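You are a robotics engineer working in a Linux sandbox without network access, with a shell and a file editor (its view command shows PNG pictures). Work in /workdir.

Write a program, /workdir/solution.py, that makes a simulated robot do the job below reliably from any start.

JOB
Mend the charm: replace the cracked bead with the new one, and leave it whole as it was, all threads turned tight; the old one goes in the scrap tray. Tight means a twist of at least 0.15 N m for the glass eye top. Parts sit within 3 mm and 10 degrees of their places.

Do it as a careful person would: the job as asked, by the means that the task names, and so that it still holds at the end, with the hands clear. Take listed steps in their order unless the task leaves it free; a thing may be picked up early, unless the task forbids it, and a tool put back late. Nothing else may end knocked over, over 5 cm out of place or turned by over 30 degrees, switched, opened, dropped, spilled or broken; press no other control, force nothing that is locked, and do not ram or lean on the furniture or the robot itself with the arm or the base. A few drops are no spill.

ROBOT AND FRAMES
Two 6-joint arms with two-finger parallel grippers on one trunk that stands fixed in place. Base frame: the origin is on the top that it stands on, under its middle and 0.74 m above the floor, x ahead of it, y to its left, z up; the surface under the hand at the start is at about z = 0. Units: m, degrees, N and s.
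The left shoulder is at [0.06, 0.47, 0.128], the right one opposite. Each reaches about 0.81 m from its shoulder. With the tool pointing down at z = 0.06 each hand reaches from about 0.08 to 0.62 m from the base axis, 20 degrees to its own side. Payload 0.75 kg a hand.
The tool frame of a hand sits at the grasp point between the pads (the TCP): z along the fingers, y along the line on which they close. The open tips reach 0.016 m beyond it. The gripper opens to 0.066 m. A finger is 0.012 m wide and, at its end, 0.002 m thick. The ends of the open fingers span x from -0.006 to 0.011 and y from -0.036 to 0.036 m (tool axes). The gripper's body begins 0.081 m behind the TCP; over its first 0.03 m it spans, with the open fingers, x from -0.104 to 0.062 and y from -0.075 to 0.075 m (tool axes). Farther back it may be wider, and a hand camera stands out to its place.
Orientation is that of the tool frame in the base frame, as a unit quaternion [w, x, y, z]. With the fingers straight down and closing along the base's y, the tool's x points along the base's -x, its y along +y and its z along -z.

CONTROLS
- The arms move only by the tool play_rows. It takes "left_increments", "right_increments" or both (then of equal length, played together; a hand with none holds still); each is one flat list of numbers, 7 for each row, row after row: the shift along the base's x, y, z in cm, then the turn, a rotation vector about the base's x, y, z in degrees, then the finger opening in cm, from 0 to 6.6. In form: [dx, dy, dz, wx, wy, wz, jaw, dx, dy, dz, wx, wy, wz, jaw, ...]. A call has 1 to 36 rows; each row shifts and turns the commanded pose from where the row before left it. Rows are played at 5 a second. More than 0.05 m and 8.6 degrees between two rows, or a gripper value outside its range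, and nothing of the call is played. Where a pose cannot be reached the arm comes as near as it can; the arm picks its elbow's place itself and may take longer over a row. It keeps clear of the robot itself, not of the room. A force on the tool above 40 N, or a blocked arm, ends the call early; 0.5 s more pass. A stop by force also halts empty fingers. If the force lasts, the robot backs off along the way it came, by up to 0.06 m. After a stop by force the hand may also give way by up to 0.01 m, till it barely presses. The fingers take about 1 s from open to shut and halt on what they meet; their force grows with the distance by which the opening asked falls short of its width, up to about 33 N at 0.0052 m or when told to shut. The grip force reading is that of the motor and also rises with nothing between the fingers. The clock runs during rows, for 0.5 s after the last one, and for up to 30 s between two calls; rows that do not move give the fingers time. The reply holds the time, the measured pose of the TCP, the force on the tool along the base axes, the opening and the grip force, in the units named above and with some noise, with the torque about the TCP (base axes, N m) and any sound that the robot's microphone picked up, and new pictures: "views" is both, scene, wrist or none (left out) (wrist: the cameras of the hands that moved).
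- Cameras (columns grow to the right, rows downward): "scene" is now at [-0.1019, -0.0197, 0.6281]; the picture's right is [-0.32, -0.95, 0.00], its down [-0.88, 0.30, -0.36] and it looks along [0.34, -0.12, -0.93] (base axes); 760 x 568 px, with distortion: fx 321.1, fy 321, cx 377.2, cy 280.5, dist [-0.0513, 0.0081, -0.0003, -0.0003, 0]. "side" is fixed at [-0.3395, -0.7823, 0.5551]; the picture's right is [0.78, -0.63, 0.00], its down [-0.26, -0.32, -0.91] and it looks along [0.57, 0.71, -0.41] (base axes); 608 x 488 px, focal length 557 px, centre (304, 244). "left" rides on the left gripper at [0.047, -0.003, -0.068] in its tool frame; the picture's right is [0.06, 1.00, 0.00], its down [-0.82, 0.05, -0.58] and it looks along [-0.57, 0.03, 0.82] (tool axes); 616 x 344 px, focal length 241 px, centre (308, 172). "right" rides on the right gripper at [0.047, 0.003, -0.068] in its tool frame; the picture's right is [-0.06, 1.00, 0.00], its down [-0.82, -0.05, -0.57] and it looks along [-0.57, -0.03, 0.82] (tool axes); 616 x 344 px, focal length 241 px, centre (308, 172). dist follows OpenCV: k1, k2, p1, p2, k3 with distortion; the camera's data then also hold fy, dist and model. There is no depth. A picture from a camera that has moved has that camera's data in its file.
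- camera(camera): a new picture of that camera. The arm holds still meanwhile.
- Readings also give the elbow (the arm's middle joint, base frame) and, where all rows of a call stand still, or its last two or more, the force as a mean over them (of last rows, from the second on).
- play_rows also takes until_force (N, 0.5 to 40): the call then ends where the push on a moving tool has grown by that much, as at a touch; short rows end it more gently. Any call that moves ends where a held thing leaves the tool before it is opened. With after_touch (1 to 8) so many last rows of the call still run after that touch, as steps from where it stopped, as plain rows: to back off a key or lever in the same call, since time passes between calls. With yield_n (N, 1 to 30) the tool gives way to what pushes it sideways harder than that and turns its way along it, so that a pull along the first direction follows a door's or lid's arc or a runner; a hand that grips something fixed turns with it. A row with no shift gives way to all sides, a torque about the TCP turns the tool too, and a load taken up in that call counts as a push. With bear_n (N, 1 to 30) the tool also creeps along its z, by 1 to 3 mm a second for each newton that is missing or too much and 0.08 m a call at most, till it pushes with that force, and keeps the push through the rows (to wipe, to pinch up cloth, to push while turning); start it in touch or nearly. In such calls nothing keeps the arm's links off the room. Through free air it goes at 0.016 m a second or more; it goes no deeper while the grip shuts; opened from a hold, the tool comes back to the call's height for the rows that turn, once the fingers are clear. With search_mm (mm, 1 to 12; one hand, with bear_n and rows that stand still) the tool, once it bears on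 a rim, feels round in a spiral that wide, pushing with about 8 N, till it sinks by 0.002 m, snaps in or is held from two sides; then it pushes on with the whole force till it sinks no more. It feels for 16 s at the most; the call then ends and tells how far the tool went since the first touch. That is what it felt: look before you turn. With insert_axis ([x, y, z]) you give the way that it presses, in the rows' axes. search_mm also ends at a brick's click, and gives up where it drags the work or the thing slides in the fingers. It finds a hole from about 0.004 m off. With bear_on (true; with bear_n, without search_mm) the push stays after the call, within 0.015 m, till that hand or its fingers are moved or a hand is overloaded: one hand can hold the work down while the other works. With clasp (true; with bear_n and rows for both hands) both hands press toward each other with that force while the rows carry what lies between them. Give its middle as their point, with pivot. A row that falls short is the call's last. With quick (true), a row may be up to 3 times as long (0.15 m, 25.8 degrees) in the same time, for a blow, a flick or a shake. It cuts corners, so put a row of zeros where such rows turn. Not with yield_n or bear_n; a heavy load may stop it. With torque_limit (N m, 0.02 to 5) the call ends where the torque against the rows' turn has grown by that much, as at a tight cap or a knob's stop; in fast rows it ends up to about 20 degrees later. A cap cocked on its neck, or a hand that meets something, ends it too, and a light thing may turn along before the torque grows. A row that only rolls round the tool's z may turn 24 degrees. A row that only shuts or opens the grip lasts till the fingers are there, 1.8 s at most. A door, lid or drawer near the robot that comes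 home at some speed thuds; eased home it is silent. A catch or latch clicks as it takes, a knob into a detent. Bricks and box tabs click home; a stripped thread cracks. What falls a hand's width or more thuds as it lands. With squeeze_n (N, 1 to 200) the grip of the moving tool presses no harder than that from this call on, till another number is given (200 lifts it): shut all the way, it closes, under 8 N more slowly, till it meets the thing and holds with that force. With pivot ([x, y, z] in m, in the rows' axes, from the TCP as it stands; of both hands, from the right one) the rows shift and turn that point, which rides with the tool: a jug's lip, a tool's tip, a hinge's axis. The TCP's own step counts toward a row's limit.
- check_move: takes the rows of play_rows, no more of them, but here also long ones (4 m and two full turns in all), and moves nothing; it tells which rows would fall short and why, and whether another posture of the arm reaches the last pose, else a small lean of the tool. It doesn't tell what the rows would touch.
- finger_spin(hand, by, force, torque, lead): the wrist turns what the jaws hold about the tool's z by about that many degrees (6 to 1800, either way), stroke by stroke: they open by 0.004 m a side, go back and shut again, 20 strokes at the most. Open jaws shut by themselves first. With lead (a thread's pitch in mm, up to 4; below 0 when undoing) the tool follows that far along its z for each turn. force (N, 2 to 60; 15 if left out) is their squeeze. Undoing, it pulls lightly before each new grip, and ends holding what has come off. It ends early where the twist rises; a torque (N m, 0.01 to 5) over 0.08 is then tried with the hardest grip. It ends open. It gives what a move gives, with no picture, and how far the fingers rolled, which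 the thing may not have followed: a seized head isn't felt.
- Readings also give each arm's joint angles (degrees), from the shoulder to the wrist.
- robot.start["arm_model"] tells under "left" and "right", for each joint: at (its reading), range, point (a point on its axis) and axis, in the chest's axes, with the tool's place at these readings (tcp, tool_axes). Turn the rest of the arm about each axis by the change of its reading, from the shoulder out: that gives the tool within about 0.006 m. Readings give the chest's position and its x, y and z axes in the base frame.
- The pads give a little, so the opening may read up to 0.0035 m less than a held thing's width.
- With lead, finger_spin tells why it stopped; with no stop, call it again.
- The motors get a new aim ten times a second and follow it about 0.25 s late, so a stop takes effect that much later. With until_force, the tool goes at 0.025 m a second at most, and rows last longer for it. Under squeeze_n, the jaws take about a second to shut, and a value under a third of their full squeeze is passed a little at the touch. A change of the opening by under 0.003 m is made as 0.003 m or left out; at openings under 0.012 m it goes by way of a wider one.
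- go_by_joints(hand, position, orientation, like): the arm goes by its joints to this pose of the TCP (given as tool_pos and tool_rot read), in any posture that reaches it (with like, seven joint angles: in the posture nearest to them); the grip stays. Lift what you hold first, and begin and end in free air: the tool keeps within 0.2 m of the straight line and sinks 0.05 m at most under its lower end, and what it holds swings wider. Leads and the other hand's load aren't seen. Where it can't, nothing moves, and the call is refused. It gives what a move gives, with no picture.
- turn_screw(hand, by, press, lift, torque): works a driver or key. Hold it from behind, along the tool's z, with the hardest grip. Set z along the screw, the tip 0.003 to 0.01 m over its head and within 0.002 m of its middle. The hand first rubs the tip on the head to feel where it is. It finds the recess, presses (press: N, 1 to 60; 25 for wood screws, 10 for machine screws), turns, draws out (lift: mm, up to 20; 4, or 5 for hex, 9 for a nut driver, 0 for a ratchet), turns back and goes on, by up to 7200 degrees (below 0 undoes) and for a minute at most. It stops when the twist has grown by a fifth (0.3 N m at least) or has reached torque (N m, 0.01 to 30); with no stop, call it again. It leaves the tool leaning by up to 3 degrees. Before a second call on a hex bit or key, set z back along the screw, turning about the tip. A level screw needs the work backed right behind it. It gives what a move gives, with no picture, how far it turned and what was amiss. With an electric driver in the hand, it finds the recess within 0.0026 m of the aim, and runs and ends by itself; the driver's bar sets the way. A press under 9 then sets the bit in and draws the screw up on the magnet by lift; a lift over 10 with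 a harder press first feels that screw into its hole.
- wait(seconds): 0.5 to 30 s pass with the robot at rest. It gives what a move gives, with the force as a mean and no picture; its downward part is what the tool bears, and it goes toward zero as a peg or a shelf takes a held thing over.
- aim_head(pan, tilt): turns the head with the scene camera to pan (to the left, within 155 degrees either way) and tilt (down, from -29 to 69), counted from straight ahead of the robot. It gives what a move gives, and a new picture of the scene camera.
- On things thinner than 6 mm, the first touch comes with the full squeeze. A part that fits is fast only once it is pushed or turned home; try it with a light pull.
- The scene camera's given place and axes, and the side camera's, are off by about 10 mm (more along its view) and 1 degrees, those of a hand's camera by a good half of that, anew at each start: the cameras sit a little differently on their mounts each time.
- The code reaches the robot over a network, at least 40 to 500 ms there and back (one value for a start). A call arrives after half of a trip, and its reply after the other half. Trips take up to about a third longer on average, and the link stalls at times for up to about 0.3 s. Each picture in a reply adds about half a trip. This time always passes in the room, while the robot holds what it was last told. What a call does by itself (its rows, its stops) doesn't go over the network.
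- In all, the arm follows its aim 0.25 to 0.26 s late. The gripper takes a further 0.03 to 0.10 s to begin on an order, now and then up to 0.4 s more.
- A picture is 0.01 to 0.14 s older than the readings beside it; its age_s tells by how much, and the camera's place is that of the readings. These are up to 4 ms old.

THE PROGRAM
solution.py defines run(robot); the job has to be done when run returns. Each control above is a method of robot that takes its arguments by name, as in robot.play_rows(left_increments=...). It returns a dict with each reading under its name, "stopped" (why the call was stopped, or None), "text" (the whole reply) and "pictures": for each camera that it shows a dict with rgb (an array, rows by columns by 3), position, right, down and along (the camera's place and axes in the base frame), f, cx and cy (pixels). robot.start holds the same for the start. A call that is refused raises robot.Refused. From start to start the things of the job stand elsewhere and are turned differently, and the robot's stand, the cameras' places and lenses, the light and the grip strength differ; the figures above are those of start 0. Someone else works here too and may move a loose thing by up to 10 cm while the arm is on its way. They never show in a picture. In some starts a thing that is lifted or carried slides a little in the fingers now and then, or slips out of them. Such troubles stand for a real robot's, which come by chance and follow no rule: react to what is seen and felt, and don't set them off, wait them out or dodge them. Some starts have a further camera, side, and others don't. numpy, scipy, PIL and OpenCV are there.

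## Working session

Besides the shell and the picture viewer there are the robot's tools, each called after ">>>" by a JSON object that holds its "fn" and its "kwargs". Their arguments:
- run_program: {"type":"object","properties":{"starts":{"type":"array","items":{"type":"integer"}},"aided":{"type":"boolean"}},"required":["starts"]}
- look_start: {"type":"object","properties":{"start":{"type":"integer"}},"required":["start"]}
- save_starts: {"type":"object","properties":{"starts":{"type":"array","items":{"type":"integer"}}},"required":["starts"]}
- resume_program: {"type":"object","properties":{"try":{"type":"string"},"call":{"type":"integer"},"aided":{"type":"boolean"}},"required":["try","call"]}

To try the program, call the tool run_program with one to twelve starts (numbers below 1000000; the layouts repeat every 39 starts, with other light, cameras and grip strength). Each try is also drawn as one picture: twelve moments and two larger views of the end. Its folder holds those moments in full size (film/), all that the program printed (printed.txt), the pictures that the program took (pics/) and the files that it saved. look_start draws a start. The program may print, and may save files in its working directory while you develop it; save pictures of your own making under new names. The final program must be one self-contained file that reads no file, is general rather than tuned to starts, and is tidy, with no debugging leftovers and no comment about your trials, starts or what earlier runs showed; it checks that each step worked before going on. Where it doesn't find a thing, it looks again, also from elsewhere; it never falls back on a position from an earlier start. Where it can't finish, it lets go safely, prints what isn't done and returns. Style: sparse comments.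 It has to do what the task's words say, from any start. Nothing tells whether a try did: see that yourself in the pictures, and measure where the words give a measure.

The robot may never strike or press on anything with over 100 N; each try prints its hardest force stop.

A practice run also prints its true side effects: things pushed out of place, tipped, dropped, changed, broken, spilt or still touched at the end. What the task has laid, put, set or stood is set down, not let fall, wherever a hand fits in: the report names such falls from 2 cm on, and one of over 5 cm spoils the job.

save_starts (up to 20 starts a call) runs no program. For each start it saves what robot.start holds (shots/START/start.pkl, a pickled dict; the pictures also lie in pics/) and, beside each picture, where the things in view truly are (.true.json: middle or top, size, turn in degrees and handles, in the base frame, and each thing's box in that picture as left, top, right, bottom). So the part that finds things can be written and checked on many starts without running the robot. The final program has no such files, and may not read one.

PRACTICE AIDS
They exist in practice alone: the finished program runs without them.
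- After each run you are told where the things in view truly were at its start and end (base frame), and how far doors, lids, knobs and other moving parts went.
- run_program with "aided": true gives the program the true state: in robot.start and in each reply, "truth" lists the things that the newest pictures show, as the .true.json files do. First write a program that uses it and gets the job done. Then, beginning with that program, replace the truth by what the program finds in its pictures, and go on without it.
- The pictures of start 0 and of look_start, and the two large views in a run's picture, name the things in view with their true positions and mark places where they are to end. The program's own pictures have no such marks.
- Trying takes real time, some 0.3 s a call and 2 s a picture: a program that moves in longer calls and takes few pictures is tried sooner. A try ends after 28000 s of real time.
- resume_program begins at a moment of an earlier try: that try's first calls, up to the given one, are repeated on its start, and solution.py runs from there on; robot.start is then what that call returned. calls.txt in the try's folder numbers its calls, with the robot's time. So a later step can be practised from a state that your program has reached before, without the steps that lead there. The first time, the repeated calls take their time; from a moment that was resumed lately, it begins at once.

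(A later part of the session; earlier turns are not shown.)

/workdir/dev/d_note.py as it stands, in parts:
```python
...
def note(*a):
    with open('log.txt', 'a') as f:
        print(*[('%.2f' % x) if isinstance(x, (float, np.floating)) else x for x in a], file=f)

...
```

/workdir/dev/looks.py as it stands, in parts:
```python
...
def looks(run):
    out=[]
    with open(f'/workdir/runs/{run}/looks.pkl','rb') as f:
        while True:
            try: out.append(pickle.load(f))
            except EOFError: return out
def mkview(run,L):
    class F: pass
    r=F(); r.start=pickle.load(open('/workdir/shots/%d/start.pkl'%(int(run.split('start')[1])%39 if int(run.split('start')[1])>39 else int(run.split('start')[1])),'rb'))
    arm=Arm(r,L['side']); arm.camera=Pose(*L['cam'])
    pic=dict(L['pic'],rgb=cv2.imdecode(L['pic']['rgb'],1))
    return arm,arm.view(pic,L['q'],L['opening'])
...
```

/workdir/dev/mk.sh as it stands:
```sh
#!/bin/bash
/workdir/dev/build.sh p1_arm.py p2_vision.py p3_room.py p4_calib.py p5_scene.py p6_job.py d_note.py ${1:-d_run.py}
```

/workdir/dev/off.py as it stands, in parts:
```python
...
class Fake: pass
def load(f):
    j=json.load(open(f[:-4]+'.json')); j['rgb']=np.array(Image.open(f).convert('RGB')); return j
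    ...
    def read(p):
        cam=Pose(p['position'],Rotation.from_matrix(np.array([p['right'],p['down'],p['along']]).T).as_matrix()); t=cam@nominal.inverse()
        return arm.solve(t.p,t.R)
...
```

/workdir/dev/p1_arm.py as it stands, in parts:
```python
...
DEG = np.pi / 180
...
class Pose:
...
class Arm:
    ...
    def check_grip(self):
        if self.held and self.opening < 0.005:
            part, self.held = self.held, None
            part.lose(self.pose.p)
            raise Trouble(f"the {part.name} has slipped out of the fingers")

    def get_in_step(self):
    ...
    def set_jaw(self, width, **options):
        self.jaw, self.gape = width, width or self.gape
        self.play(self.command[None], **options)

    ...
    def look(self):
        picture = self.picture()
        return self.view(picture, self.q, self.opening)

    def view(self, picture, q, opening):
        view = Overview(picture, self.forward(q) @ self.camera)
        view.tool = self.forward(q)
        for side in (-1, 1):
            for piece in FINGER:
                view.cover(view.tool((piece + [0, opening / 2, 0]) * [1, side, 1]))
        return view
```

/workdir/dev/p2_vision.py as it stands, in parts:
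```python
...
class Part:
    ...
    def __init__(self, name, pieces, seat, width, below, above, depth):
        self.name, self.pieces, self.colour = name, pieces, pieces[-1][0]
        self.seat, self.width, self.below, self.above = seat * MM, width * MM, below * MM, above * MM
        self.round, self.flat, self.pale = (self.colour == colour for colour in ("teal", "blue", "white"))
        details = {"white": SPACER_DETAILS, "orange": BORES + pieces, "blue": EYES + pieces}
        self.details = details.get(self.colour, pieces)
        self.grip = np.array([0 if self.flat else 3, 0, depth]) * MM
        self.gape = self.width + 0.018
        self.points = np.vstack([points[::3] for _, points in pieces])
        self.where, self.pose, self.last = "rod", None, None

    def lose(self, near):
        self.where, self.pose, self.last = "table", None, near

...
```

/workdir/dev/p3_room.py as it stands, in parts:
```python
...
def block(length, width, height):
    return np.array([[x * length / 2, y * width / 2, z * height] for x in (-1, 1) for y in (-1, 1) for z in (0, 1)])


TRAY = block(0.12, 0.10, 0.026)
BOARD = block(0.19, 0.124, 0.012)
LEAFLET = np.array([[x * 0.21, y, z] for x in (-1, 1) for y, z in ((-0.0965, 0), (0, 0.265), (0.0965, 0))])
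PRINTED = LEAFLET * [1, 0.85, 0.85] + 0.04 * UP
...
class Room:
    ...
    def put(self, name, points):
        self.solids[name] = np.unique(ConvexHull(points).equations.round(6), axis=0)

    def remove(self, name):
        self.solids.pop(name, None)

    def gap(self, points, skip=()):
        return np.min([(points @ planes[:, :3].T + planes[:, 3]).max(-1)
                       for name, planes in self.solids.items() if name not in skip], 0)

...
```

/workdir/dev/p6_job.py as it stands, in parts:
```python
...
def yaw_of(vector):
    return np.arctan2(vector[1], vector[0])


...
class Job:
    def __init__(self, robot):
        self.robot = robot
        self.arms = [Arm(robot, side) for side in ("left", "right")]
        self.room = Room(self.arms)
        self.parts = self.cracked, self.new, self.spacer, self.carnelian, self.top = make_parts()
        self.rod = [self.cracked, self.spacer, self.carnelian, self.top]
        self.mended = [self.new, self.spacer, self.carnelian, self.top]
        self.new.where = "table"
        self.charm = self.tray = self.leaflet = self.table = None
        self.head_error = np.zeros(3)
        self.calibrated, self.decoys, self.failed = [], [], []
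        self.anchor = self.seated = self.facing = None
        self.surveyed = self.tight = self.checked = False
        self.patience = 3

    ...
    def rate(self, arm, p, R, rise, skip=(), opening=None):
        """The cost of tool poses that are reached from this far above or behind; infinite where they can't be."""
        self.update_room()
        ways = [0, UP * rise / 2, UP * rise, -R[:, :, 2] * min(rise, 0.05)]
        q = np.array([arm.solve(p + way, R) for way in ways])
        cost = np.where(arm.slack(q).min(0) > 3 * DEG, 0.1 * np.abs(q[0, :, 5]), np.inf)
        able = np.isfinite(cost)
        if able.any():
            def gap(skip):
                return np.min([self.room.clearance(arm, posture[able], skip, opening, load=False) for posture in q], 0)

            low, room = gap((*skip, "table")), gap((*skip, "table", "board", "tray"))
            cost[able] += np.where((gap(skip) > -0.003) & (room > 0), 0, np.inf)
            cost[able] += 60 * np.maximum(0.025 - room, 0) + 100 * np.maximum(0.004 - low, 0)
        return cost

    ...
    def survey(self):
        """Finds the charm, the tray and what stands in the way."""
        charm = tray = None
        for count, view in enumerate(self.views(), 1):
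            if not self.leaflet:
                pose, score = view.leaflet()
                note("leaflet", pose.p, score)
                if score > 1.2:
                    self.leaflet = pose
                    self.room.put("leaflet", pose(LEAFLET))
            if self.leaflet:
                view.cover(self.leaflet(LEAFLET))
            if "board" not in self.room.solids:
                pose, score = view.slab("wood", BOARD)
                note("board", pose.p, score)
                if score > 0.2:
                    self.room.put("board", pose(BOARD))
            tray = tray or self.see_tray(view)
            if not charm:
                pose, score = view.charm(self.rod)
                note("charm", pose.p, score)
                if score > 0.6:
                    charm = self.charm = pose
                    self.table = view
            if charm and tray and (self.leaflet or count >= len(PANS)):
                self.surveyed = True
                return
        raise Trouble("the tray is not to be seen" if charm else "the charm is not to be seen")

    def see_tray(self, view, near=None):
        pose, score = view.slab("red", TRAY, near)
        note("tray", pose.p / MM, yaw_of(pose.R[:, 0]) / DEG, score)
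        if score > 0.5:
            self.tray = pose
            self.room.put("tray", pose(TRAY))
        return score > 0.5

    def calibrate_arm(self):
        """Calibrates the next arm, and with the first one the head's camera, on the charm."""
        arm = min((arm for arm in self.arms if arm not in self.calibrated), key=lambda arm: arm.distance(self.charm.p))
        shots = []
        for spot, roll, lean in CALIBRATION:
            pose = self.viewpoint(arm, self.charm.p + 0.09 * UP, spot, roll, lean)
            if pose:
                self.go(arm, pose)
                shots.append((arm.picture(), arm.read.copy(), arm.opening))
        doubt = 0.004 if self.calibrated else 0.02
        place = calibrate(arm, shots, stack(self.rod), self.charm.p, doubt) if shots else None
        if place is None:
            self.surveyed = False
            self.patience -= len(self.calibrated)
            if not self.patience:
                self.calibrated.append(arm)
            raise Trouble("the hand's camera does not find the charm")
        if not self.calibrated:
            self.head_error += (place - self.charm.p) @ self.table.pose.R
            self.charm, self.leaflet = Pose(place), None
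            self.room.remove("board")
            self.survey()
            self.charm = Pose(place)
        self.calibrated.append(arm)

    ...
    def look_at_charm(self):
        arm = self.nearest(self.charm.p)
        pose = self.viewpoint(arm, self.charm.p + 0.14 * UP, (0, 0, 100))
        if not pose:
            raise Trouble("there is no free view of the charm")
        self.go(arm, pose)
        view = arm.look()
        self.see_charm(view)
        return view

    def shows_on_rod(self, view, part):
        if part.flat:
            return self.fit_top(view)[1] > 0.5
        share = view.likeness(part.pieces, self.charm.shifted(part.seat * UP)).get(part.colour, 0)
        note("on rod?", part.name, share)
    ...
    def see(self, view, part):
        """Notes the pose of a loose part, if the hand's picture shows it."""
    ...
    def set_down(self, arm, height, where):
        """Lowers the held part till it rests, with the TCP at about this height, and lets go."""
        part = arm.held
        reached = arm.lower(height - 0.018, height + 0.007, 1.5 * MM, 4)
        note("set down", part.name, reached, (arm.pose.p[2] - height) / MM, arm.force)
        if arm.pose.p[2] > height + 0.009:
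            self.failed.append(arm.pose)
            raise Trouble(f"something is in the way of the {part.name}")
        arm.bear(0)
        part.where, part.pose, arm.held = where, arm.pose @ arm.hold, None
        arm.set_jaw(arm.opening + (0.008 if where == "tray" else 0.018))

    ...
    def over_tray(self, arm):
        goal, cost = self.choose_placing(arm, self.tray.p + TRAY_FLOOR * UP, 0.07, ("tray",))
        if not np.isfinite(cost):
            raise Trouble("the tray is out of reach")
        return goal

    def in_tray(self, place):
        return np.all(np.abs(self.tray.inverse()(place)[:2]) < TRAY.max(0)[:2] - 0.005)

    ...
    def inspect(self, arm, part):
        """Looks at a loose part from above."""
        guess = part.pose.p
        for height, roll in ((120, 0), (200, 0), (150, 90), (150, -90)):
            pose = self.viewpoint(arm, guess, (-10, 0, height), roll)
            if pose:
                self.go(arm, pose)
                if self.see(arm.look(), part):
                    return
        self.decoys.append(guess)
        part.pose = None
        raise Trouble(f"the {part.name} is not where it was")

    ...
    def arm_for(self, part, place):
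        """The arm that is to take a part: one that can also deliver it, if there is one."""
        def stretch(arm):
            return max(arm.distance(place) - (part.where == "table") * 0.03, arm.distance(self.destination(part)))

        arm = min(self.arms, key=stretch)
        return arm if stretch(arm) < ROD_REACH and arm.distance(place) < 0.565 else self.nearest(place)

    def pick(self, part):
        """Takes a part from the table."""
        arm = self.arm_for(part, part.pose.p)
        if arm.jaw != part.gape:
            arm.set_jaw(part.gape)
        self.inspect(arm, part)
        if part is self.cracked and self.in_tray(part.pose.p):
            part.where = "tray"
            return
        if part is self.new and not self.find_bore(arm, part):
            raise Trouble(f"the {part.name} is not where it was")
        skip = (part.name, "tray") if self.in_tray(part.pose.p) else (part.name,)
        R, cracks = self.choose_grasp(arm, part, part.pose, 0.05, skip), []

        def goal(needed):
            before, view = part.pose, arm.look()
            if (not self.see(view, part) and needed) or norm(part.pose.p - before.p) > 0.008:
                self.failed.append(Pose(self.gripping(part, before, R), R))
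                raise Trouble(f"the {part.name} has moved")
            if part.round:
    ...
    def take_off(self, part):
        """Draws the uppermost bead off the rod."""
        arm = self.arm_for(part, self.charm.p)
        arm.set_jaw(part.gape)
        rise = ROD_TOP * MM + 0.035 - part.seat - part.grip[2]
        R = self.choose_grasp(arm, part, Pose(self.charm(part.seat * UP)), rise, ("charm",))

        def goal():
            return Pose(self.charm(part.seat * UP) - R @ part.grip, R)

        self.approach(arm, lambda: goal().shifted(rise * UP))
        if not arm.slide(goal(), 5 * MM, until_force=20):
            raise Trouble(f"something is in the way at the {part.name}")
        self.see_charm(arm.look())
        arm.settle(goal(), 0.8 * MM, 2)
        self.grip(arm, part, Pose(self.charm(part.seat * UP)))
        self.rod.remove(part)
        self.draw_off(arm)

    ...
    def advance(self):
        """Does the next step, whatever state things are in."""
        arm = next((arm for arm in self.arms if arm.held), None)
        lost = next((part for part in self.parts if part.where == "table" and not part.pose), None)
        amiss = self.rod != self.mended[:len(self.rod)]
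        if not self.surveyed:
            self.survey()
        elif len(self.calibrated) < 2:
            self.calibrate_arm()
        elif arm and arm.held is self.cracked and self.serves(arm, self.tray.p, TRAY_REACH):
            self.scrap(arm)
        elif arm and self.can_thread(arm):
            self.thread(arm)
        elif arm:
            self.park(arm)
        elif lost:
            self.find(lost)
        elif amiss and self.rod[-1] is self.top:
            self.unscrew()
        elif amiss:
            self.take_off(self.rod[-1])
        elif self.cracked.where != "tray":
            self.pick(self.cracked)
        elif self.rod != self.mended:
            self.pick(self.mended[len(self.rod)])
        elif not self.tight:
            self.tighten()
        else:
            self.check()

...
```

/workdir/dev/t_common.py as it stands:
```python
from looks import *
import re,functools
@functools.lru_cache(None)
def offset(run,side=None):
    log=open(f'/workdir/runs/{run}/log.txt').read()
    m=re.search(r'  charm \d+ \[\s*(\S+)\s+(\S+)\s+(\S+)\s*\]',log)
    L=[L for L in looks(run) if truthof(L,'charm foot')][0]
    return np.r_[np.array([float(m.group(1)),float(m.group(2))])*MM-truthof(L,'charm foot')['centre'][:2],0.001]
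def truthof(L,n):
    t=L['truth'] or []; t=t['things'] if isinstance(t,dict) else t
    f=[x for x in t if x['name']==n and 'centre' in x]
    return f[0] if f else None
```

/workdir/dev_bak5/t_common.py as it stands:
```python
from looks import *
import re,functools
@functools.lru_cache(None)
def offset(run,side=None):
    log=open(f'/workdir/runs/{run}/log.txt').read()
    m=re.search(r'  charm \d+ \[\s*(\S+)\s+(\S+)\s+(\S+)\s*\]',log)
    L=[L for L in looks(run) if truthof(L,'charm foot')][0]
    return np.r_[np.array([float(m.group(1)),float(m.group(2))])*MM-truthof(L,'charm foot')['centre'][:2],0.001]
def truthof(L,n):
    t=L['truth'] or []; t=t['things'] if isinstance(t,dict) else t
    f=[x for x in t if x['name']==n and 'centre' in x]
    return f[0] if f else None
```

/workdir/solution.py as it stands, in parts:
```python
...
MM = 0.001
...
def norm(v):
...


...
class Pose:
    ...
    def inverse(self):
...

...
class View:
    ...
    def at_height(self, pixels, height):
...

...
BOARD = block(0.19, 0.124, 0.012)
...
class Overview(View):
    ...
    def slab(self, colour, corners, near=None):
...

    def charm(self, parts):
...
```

View /workdir/runs/034_start129/film.png

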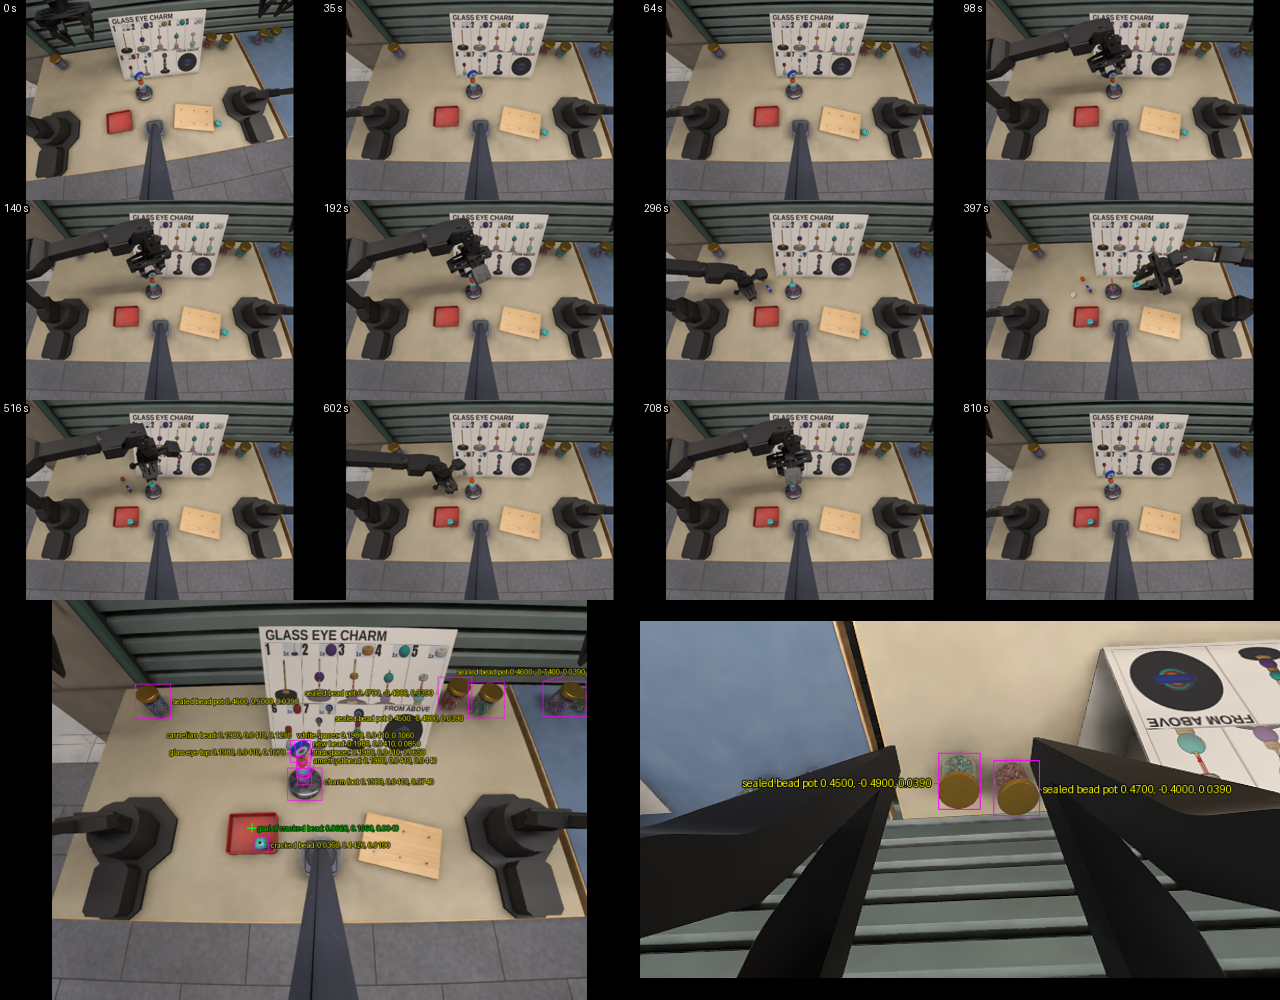

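```bash
cd /workdir/runs; ls 034_start124/pics | grep "png" | grep "^2[5-9]\|^30" | tr '\n' ' '; cat > ../dev/pm.py <<'E'
import sys,cv2,glob,json,numpy as np
ims=[]
for a in sys.argv[2:]:
    run,rng=a.split(':'); lo,hi=map(int,(rng+'-'+rng).split('-')[:2])
    for f in sorted(glob.glob(f'/workdir/runs/{run}/pics/*.png')):
        n=int(f.split('/')[-1].split('_')[0])
        if lo<=n<=hi and 'scene' not in f and 'side' not in f:
            im=cv2.imread(f); j=json.load(open(f[:-3]+'json')); p=j.get('position')
            cv2.putText(im,f"{run[4:]} {f.split('/')[-1][:-4]} {np.round(p,3)}",(5,15),0,0.5,(0,0,255),1); ims.append(im)
c=int(sys.argv[1])
while len(ims)%c: ims.append(ims[0]*0)
cv2.imwrite('/tmp/m.png',np.vstack([np.hstack(ims[i:i+c]) for i in range(0,len(ims),c)]))
E
python3 ../dev/pm.py 3 034_start129:258-293 034_start124:270-292; sed -n 218,226p 034_start129/calls.txt; sed -n 240,246p 034_start129/calls.txt
```

```text
257_right.png 264_left.png 266_left.png 272_left.png 275_left.png 286_left.png 291_right.png 293_right.png 296_right.png 302_right.png 304_right.png 307_right.png 309_right.png 218 315.9 s play_rows
219 316.7 s play_rows
220 317.9 s play_rows
221 323.5 s play_rows
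222 324.3 s play_rows
223 325.7 s play_rows
224 327.5 s play_rows
225 329.6 s wait
226 331.0 s play_rows
240 359.5 s check_move
241 361.5 s play_rows
242 362.3 s play_rows
243 365.2 s play_rows
244 368.0 s play_rows
245 368.8 s go_by_joints
246 370.8 s play_rows
```

View /tmp/m.png

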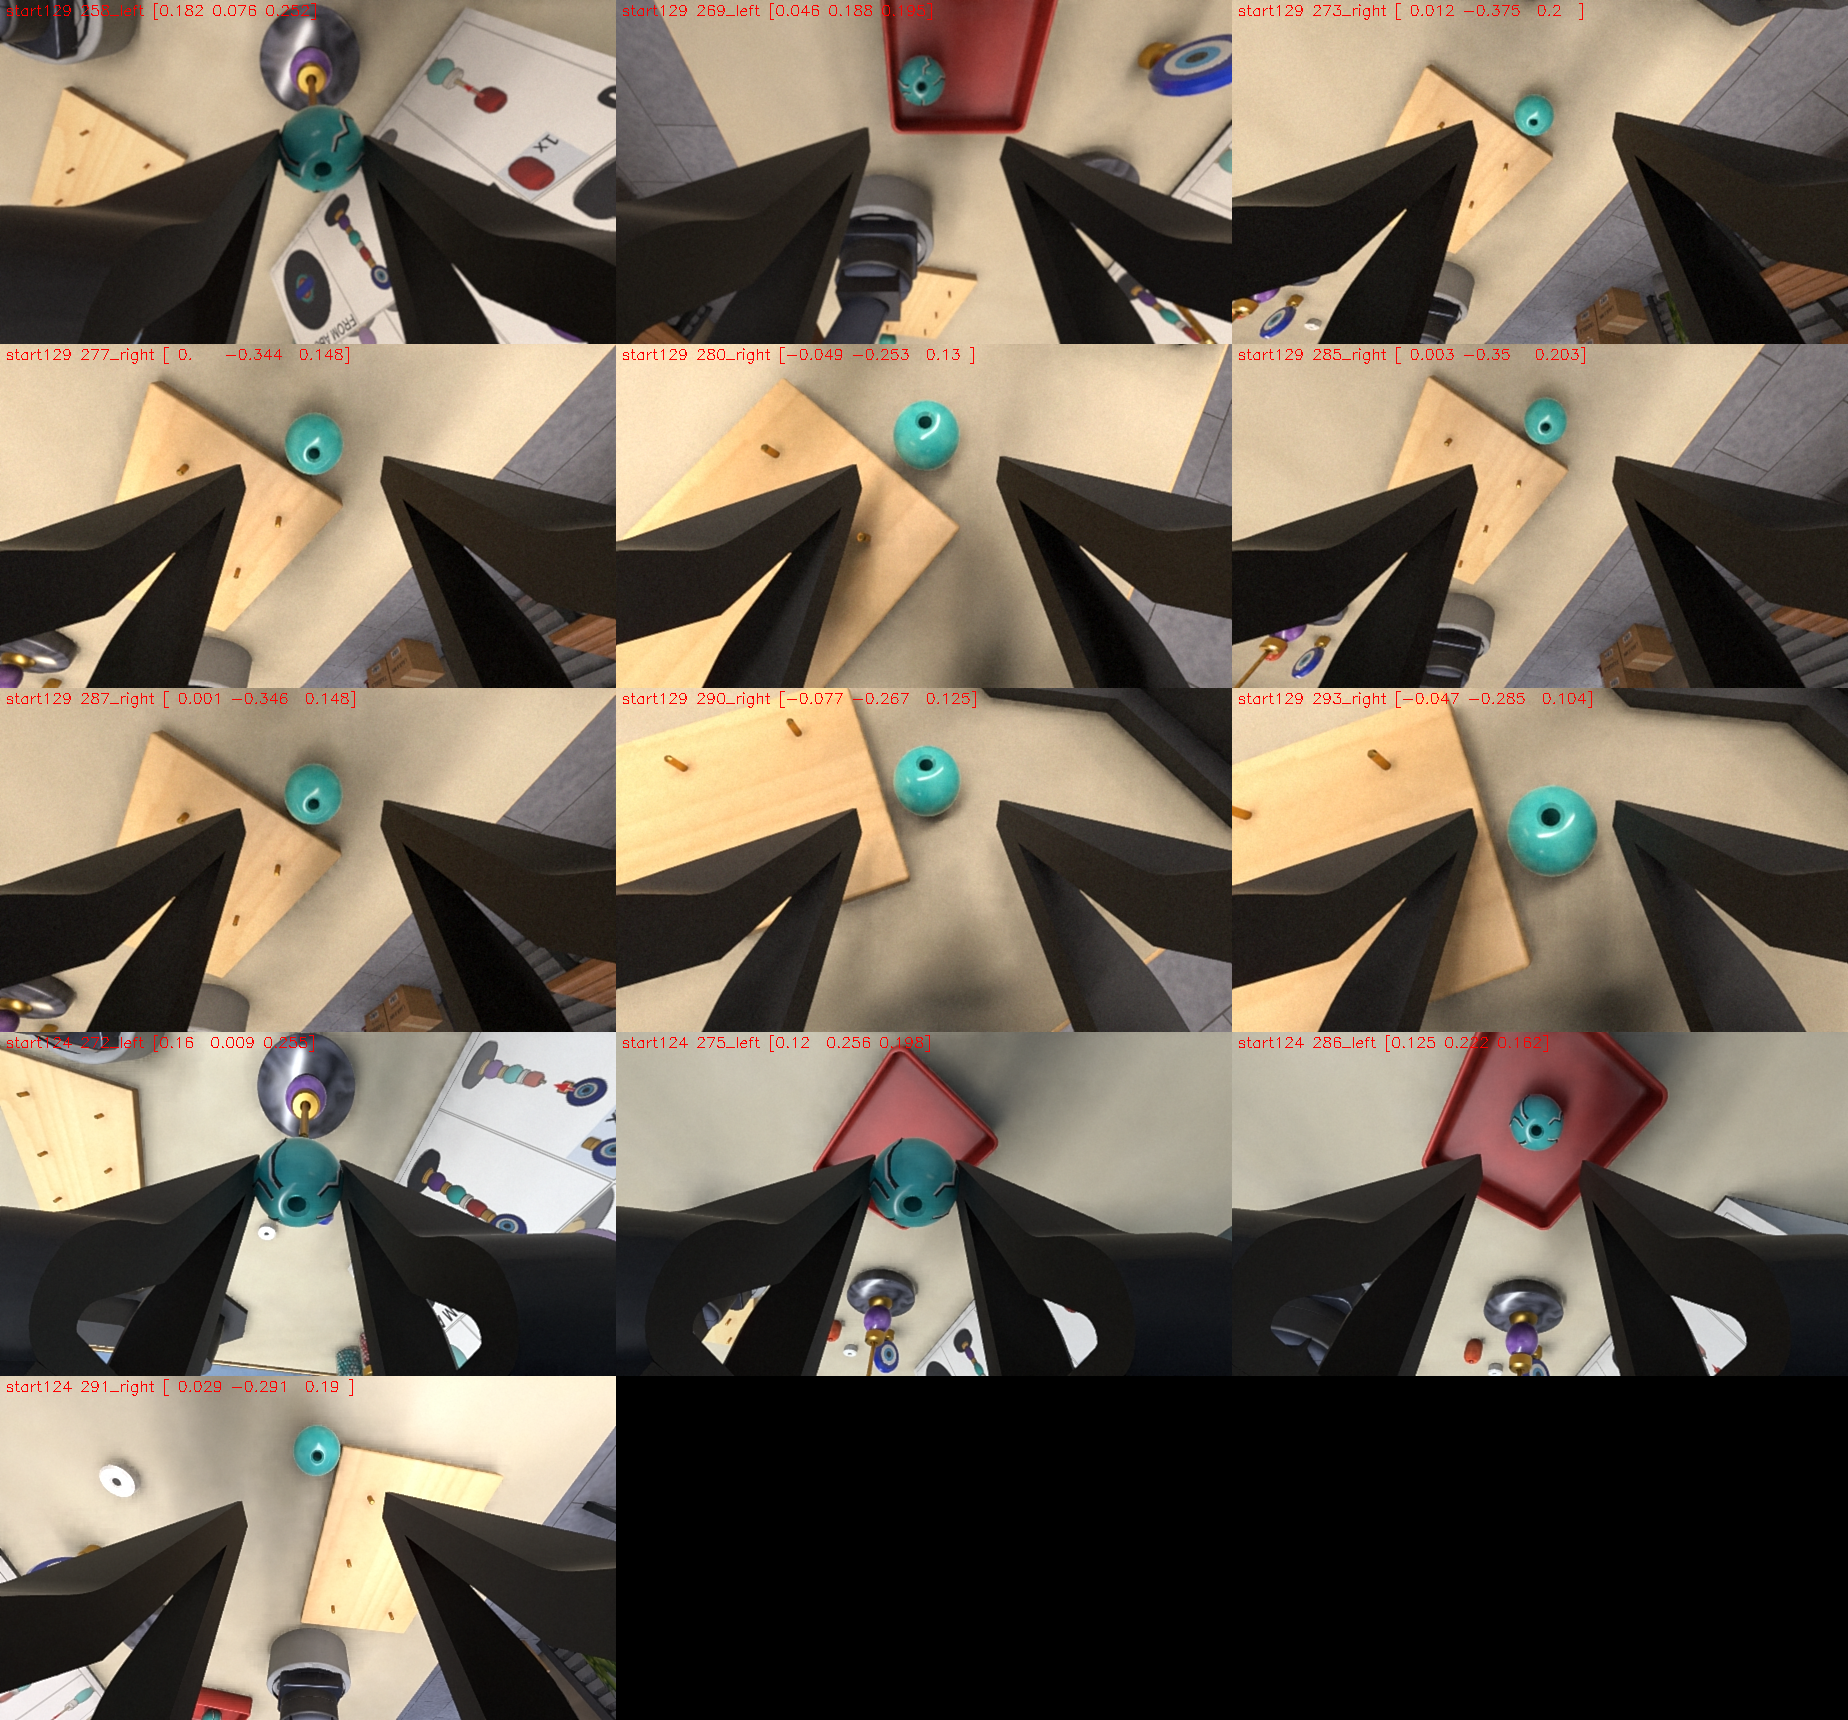

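```bash
cd /workdir/dev; python3 - <<'E'
import sys,json; sys.path.insert(0,'/workdir')
from solution import *
np.set_printoptions(precision=1,suppress=True,linewidth=200)
import pickle,glob
from looks import looks,mkview
from t_common import truthof
res=[]
for run in ['022_start10','023_start39','023_start40','023_start42','023_start44','023_start72','022_start2','022_start20']:
  for L in looks(run):
    t=truthof(L,'bead peg board')
    if not t: continue
    arm,v=mkview(run,L)
    if norm(v.pose.p-t['centre'])>0.22: continue
    pose,score=v.slab('wood',BOARD,np.array(t['centre']))
    if score<0.4: continue
    g=v.image.max(2); dark=((g<0.7*cv2.medianBlur(g.astype(np.uint8),21))&(v.hidden==0)).astype(np.uint8)
    n,_,st,mid=cv2.connectedComponentsWithStats(dark)
    P=pose.inverse()(v.at_height(mid[1:],0.017))/MM
    ok=(abs(P[:,0])<85)&(abs(P[:,1])<52)&(st[1:,4]>8)&(st[1:,4]<200)
    print(run,L['n'],t['size'],'%.2f'%score,P[ok,:2].round().tolist())
E
python3 pm.py 3 034_start124:293-309
```

```text
023_start39 243 [0.19, 0.124, 0.021] 0.77 [[-61.0, -30.0], [-61.0, 31.0]]
023_start39 245 [0.19, 0.124, 0.021] 0.86 [[-64.0, -32.0], [-65.0, 31.0], [-1.0, 32.0]]
023_start39 247 [0.19, 0.124, 0.021] 0.85 [[-62.0, -33.0], [-61.0, 29.0], [2.0, 29.0]]
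023_start39 252 [0.19, 0.124, 0.021] 0.73 [[-62.0, -38.0], [-70.0, 24.0]]
023_start40 179 [0.19, 0.124, 0.021] 0.54 [[54.0, -31.0], [58.0, -24.0], [60.0, -25.0]]
023_start40 187 [0.19, 0.124, 0.021] 0.60 [[59.0, -35.0], [63.0, -30.0]]
023_start40 257 [0.19, 0.124, 0.021] 0.84 [[7.0, -35.0], [5.0, 33.0], [68.0, -33.0], [67.0, 33.0]]
023_start40 259 [0.19, 0.124, 0.021] 0.88 [[10.0, 43.0], [11.0, 39.0], [65.0, -26.0], [70.0, -34.0], [73.0, 35.0]]
023_start40 261 [0.19, 0.124, 0.021] 0.96 [[6.0, 36.0], [68.0, 35.0], [3.0, -28.0], [66.0, -30.0]]
023_start40 264 [0.19, 0.124, 0.021] 0.83 [[-65.0, -33.0], [-62.0, -40.0], [-65.0, -40.0]]
023_start40 267 [0.19, 0.124, 0.021] 0.47 [[-53.0, 47.0], [40.0, 31.0], [37.0, 30.0]]
023_start40 279 [0.19, 0.124, 0.021] 1.00 [[67.0, -34.0], [64.0, -28.0], [66.0, 35.0]]
023_start40 281 [0.19, 0.124, 0.021] 0.80 [[66.0, 31.0], [70.0, 25.0]]
023_start40 285 [0.19, 0.124, 0.021] 0.55 [[-57.0, 36.0], [-69.0, 34.0]]
023_start40 289 [0.19, 0.124, 0.021] 1.00 [[5.0, 34.0], [9.0, 40.0], [63.0, -38.0], [63.0, -27.0], [69.0, 28.0], [69.0, 35.0]]
023_start40 372 [0.19, 0.124, 0.021] 0.59 [[60.0, -34.0], [65.0, -28.0], [65.0, -30.0]]
023_start40 374 [0.19, 0.124, 0.021] 0.42 []
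023_start40 379 [0.19, 0.124, 0.021] 0.62 [[62.0, -38.0], [67.0, -34.0]]
023_start42 199 [0.19, 0.124, 0.021] 0.62 [[-67.0, -22.0], [-59.0, -32.0]]
023_start42 207 [0.19, 0.124, 0.021] 0.64 [[-68.0, -32.0], [-61.0, -41.0]]
023_start42 271 [0.19, 0.124, 0.021] 0.81 [[-81.0, 11.0], [-60.0, -33.0], [-59.0, 33.0], [4.0, 32.0], [68.0, 31.0]]
023_start42 273 [0.19, 0.124, 0.021] 0.86 [[-80.0, 12.0], [-60.0, 34.0], [1.0, -35.0], [4.0, 31.0], [65.0, -38.0], [68.0, 28.0]]
023_start42 275 [0.19, 0.124, 0.021] 0.67 [[-68.0, -16.0], [-27.0, 27.0], [-15.0, -10.0], [-12.0, 10.0], [67.0, -28.0], [58.0, 37.0], [68.0, 40.0]]
023_start42 280 [0.19, 0.124, 0.021] 0.80 [[61.0, 36.0], [0.0, -31.0], [65.0, -28.0]]
023_start42 317 [0.19, 0.124, 0.021] 0.64 [[70.0, 31.0], [63.0, 39.0]]
023_start42 323 [0.19, 0.124, 0.021] 0.63 [[-72.0, -29.0], [-66.0, -37.0]]
023_start44 152 [0.19, 0.124, 0.021] 0.80 [[64.0, -35.0], [60.0, -30.0], [72.0, 26.0], [69.0, 34.0]]
023_start44 163 [0.19, 0.124, 0.021] 0.80 [[64.0, -38.0], [61.0, -33.0], [76.0, 25.0]]
023_start44 244 [0.19, 0.124, 0.021] 0.49 [[62.0, -33.0], [66.0, -26.0]]
023_start44 389 [0.19, 0.124, 0.021] 0.73 [[66.0, -16.0], [62.0, -11.0], [72.0, 45.0]]
023_start44 391 [0.19, 0.124, 0.021] 0.55 [[66.0, 19.0], [58.0, 26.0]]
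023_start44 396 [0.19, 0.124, 0.021] 0.88 [[75.0, -28.0], [71.0, -24.0], [76.0, 34.0], [72.0, 41.0]]
023_start72 246 [0.19, 0.124, 0.021] 0.76 [[-65.0, -33.0], [-4.0, 30.0], [-6.0, -35.0], [61.0, 28.0], [58.0, -37.0]]
023_start72 248 [0.19, 0.124, 0.021] 0.73 [[-2.0, 2.0], [63.0, 3.0]]
023_start72 250 [0.19, 0.124, 0.021] 0.93 [[-78.0, -32.0], [-66.0, -36.0], [-16.0, 31.0], [-12.0, -33.0]]
023_start72 255 [0.19, 0.124, 0.021] 0.83 [[64.0, -5.0], [65.0, 5.0]]
022_start2 235 [0.19, 0.124, 0.021] 0.43 [[68.0, 30.0], [72.0, -39.0]]
022_start2 242 [0.19, 0.124, 0.021] 0.60 [[-41.0, -36.0]]
022_start2 247 [0.19, 0.124, 0.021] 0.58 []
022_start20 198 [0.19, 0.124, 0.021] 0.88 [[17.0, 40.0], [19.0, 48.0], [77.0, 29.0], [80.0, 21.0]]
022_start20 205 [0.19, 0.124, 0.021] 0.94 [[19.0, 48.0], [18.0, 39.0], [78.0, 29.0], [81.0, 21.0]]
022_start20 232 [0.19, 0.124, 0.021] 0.57 []
022_start20 234 [0.19, 0.124, 0.021] 0.43 []
022_start20 237 [0.19, 0.124, 0.021] 0.60 [[65.0, 16.0]]
022_start20 274 [0.19, 0.124, 0.021] 0.85 [[22.0, 37.0], [23.0, 46.0], [81.0, 29.0], [85.0, 21.0]]
022_start20 280 [0.19, 0.124, 0.021] 0.95 [[16.0, 37.0], [17.0, 45.0], [61.0, -31.0], [76.0, 30.0], [79.0, 23.0]]
022_start20 362 [0.19, 0.124, 0.021] 0.62 [[68.0, 34.0]]
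```

View /tmp/m.png

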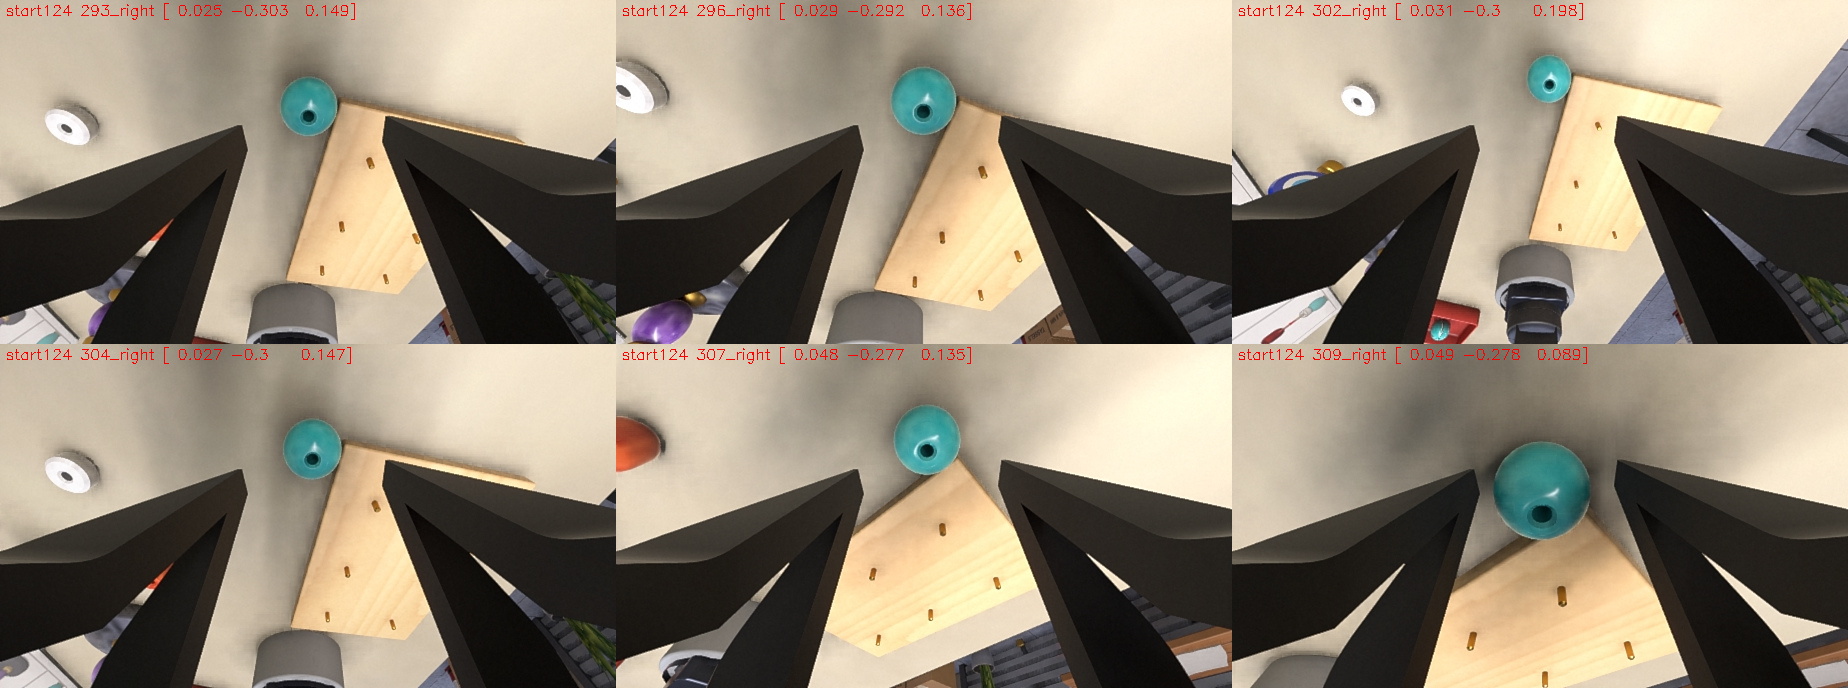

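```bash
cd /workdir/dev; cp ../solution.py ../solution_034.py; cp p*.py ../dev_bak6/; cat > sub.py <<'E'
def sub(f,*pairs):
    s=open(f).read()
    for a,b in pairs:
        assert s.count(a)==1,(f,a,s.count(a))
        s=s.replace(a,b)
    open(f,'w').write(s)
E
grep -n '"tray"\|"board"\|skip' p3_room.py p6_job.py | grep -v "where" | cut -c1-170; python3 - <<'E'
from sub import sub
sub('p3_room.py',
('''BOARD = block(0.19, 0.124, 0.012)
''','''WALLS = [wall * [side, side, 1] for side in (1, -1)
         for wall in (block(0.004, 0.10, 0.026) + [0.058, 0, 0], block(0.12, 0.004, 0.026) + [0, 0.048, 0])]
BOARD = block(0.19, 0.124, 0.012)
PEGS = [block(0.005, 0.005, 0.021) + [x, y, 0] for x in (-0.064, 0, 0.064) for y in (-0.032, 0.032)]
'''),
('''    def gap(self, points, skip=()):
''','''    def gap(self, points, skip=()):
        """The distance of points from the solids whose names don't begin with one of skip."""
'''),
('if name not in skip], 0)','if not name.startswith(tuple(skip))], 0)'))
sub('p2_vision.py',
('''        self.where, self.pose, self.last = "rod", None, None
''','''        self.where, self.pose, self.last = "rod", None, None
        # A bead that has slipped is taken up and set down again, wherever it has landed; so many tries are left.
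        self.retakes = 0
'''))
sub('p1_arm.py',
('''            part.lose(self.pose.p)
''','''            part.lose(self.pose.p)
            part.retakes = 0 if part.flat else 3
'''))
sub('p6_job.py',
('self.charm = self.tray = self.leaflet = self.table = None','self.charm = self.tray = self.board = self.leaflet = self.table = None'),
('''            if "board" not in self.room.solids:
                pose, score = view.slab("wood", BOARD)
                note("board", pose.p, score)
                if score > 0.2:
                    self.room.put("board", pose(BOARD))
''','''            if not self.board:
                self.see_board(view, 0.2)
'''),
('''            self.room.put("tray", pose(TRAY))
        return score > 0.5
''','''            self.room.put("tray inside", pose(TRAY))
            for k, wall in enumerate(WALLS):
                self.room.put(f"tray wall {k}", pose(wall))
        return score > 0.5

    def see_board(self, view, least, near=None):
        pose, score = view.slab("wood", BOARD, near)
        note("board", pose.p / MM, yaw_of(pose.R[:, 0]) / DEG, score)
        if score > least:
            self.board = pose
            for k, piece in enumerate([BOARD, *PEGS]):
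                self.room.put(f"board {k}", pose(piece))
'''),
('''            self.charm, self.leaflet = Pose(place), None
            self.room.remove("board")
''','''            self.charm, self.leaflet, self.board = Pose(place), None, None
'''),
('''0.07, ("tray",))''','''0.07, ("tray inside",))'''),
('''(part.name, "tray") if''','''(part.name, "tray inside") if'''),
('''        part.where, part.pose, arm.held = where, arm.pose @ arm.hold, None
''','''        part.where, part.pose, part.retakes, arm.held = where, arm.pose @ arm.hold, 0, None
'''),
('''        """Looks at a loose part from above."""''','''        """Looks from above at a loose part and at what lies beside it."""'''),
('''                if self.see(arm.look(), part):
                    return
        self.decoys''','''                view = arm.look()
                if self.see(view, part):
                    if norm(self.tray.p - part.pose.p) < 0.11:
                        self.see_tray(view, self.tray.p)
                    if not self.board or norm(self.board.p - part.pose.p) < 0.17:
                        self.see_board(view, 0.6, (self.board or part.pose).p)
                    return
        self.decoys'''),
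('''        if part is self.cracked and self.in_tray(part.pose.p):
            part.where = "tray"
            return
''','''        if part is self.cracked and self.in_tray(part.pose.p):
            part.retakes -= 1
            if part.retakes < 0:
                part.where = "tray"
                return
'''),
('''        arm = self.arm_for(part, self.charm.p)
        arm.set_jaw(part.gape)
''','''        arm = self.arm_for(part, self.charm.p)
        part.retakes -= 1
        arm.set_jaw(part.gape)
'''),
('''        amiss = self.rod != self.mended[:len(self.rod)]
''','''        amiss = self.rod != self.mended[:len(self.rod)] or any(part.retakes > 0 for part in self.rod)
'''),
('''100 * np.maximum(0.004 - low, 0)''','''50 * np.maximum(0.012 - low, 0)'''))
E
./mk.sh; echo '{"troubles": 12, "leave": 1}' > conf.json
```

```text
p3_room.py:44:    def gap(self, points, skip=()):
p3_room.py:46:                       for name, planes in self.solids.items() if name not in skip], 0)
p3_room.py:48:    def clearance(self, arm, q, skip=(), opening=None, load=True):
p3_room.py:56:        hand = self.gap(tcp[:, None] + balls[:, :3] @ np.swapaxes(R, 1, 2), skip) - balls[:, 3]
p3_room.py:57:        forearm = self.gap(np.linspace(wrist, elbow, 5)[1:4], (arm.side + " shoulder", *skip)) - 0.04
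p6_job.py:81:    def rate(self, arm, p, R, rise, skip=(), opening=None):
p6_job.py:89:            def gap(skip):
p6_job.py:90:                return np.min([self.room.clearance(arm, posture[able], skip, opening, load=False) for posture in q], 0)
p6_job.py:92:            low, room = gap((*skip, "table")), gap((*skip, "table", "board", "tray"))
p6_job.py:149:            if "board" not in self.room.solids:
p6_job.py:151:                note("board", pose.p, score)
p6_job.py:153:                    self.room.put("board", pose(BOARD))
p6_job.py:168:        note("tray", pose.p / MM, yaw_of(pose.R[:, 0]) / DEG, score)
p6_job.py:171:            self.room.put("tray", pose(TRAY))
p6_job.py:194:            self.room.remove("board")
p6_job.py:348:    def rate_grasps(self, arm, part, pose, rise, skip):
p6_job.py:351:        cost = cost + self.rate(arm, p, R, rise, skip, part.gape)
p6_job.py:356:    def choose_grasp(self, arm, part, pose, rise, skip):
p6_job.py:357:        grasp, _ = arm.cheapest(*self.rate_grasps(arm, part, pose, rise, skip))
p6_job.py:392:    def choose_placing(self, arm, place, rise, skip=()):
p6_job.py:395:        cost = cost + self.rate(arm, p, R, rise, skip, arm.opening + 0.012)
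p6_job.py:466:                self.set_down(arm, goal.p[2], "tray")
p6_job.py:478:        goal, cost = self.choose_placing(arm, self.tray.p + TRAY_FLOOR * UP, 0.07, ("tray",))
p6_job.py:540:        skip = (part.name, "tray") if self.in_tray(part.pose.p) else (part.name,)
p6_job.py:541:        R, cracks = self.choose_grasp(arm, part, part.pose, 0.05, skip), []
```

>>> {"fn": "run_program", "kwargs": {"starts": [124,129], "aided": true}}

```text
start 124: the program ran to its end; ended at 756 s after 545 calls; force stops 0; side effects: none; picture: runs/035_start124/film.png
truly, at the start (base frame, m): charm foot middle [0.176, -0.03, 0.074], turned -112.0 degrees; amethyst bead middle [0.176, -0.03, 0.044], turned -112.0 degrees; brass spacer middle [0.176, -0.03, 0.065], turned -112.0 degrees; new bead middle [0.022, -0.257, 0.015], turned -104.0 degrees; white spacer middle [0.176, -0.03, 0.106], turned -112.0 degrees; carnelian bead middle [0.176, -0.03, 0.125], turned -112.0 degrees; glass eye top middle [0.176, -0.03, 0.167], turned -112.0 degrees; cracked bead middle [0.176, -0.03, 0.085], turned -112.0 degrees; scrap tray top [0.142, 0.174, 0.004], turned -110.0 degrees; leaflet middle [0.397, -0.057, 0.133], turned -90.0 degrees; scrap tray middle [0.142, 0.174, 0.013], turned -110.0 degrees; bead peg board middle [-0.051, -0.163, 0.011], turned -94.0 degrees
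truly, at the end (base frame, m): charm foot middle [0.174, -0.037, 0.074], turned -108.0 degrees; amethyst bead middle [0.174, -0.037, 0.044], turned -108.0 degrees; brass spacer middle [0.174, -0.037, 0.065], turned -109.0 degrees; new bead middle [0.173, -0.036, 0.085], turned 164.0 degrees; white spacer middle [0.174, -0.037, 0.106], turned -126.0 degrees; carnelian bead middle [0.174, -0.036, 0.125], turned -118.0 degrees; glass eye top middle [0.174, -0.037, 0.167], turned -116.0 degrees; cracked bead middle [0.141, 0.179, 0.019], turned -74.0 degrees; scrap tray top [0.142, 0.174, 0.004], turned -110.0 degrees; sealed bead pot middle [0.41, 0.45, 0.039], turned -90.0 degrees; sealed bead pot middle [0.4, -0.54, 0.039], turned -90.0 degrees; sealed bead pot middle [0.42, -0.45, 0.039], turned -90.0 degrees; sealed bead pot middle [0.41, -0.79, 0.039], turned -90.0 degrees
END checked True troubles 0 clock 755.6 calls 545

start 129: the program ran to its end; ended at 753 s after 538 calls; force stops 0; side effects: none; picture: runs/035_start129/film.png
truly, at the start (base frame, m): charm foot middle [0.199, 0.032, 0.074], turned -62.0 degrees; amethyst bead middle [0.199, 0.032, 0.044], turned -62.0 degrees; brass spacer middle [0.199, 0.032, 0.065], turned -62.0 degrees; new bead middle [-0.016, -0.302, 0.015], turned -126.0 degrees; white spacer middle [0.199, 0.032, 0.106], turned -62.0 degrees; carnelian bead middle [0.199, 0.032, 0.125], turned -62.0 degrees; glass eye top middle [0.199, 0.032, 0.167], turned -62.0 degrees; cracked bead middle [0.199, 0.032, 0.085], turned -62.0 degrees; scrap tray top [0.064, 0.166, 0.004], turned -88.0 degrees; sealed bead pot middle [0.45, -0.49, 0.039], turned -90.0 degrees; sealed bead pot middle [0.47, -0.4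, 0.039], turned -90.0 degrees; leaflet middle [0.386, -0.08, 0.133], turned -92.0 degrees; scrap tray middle [0.064, 0.166, 0.013], turned -88.0 degrees; sealed bead pot middle [0.46, -0.74, 0.039], turned -90.0 degrees; sealed bead pot middle [0.46, 0.5, 0.039], turned -90.0 degrees
truly, at the end (base frame, m): charm foot middle [0.198, 0.038, 0.074], turned -61.0 degrees; amethyst bead middle [0.198, 0.038, 0.043], turned -61.0 degrees; brass spacer middle [0.198, 0.038, 0.065], turned -61.0 degrees; new bead middle [0.198, 0.038, 0.085], turned -134.0 degrees; white spacer middle [0.198, 0.038, 0.106], turned -67.0 degrees; carnelian bead middle [0.198, 0.038, 0.125], turned -68.0 degrees; glass eye top middle [0.198, 0.038, 0.167], turned -66.0 degrees; cracked bead middle [0.066, 0.171, 0.019], turned -136.0 degrees; scrap tray top [0.064, 0.166, 0.004], turned -88.0 degrees; sealed bead pot middle [0.46, 0.5, 0.039], turned -90.0 degrees; sealed bead pot middle [0.45, -0.49, 0.039], turned -90.0 degrees; sealed bead pot middle [0.47, -0.4, 0.039], turned -90.0 degrees; sealed bead pot middle [0.46, -0.74, 0.039], turned -90.0 degrees
END checked True troubles 0 clock 752.7 calls 538
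```

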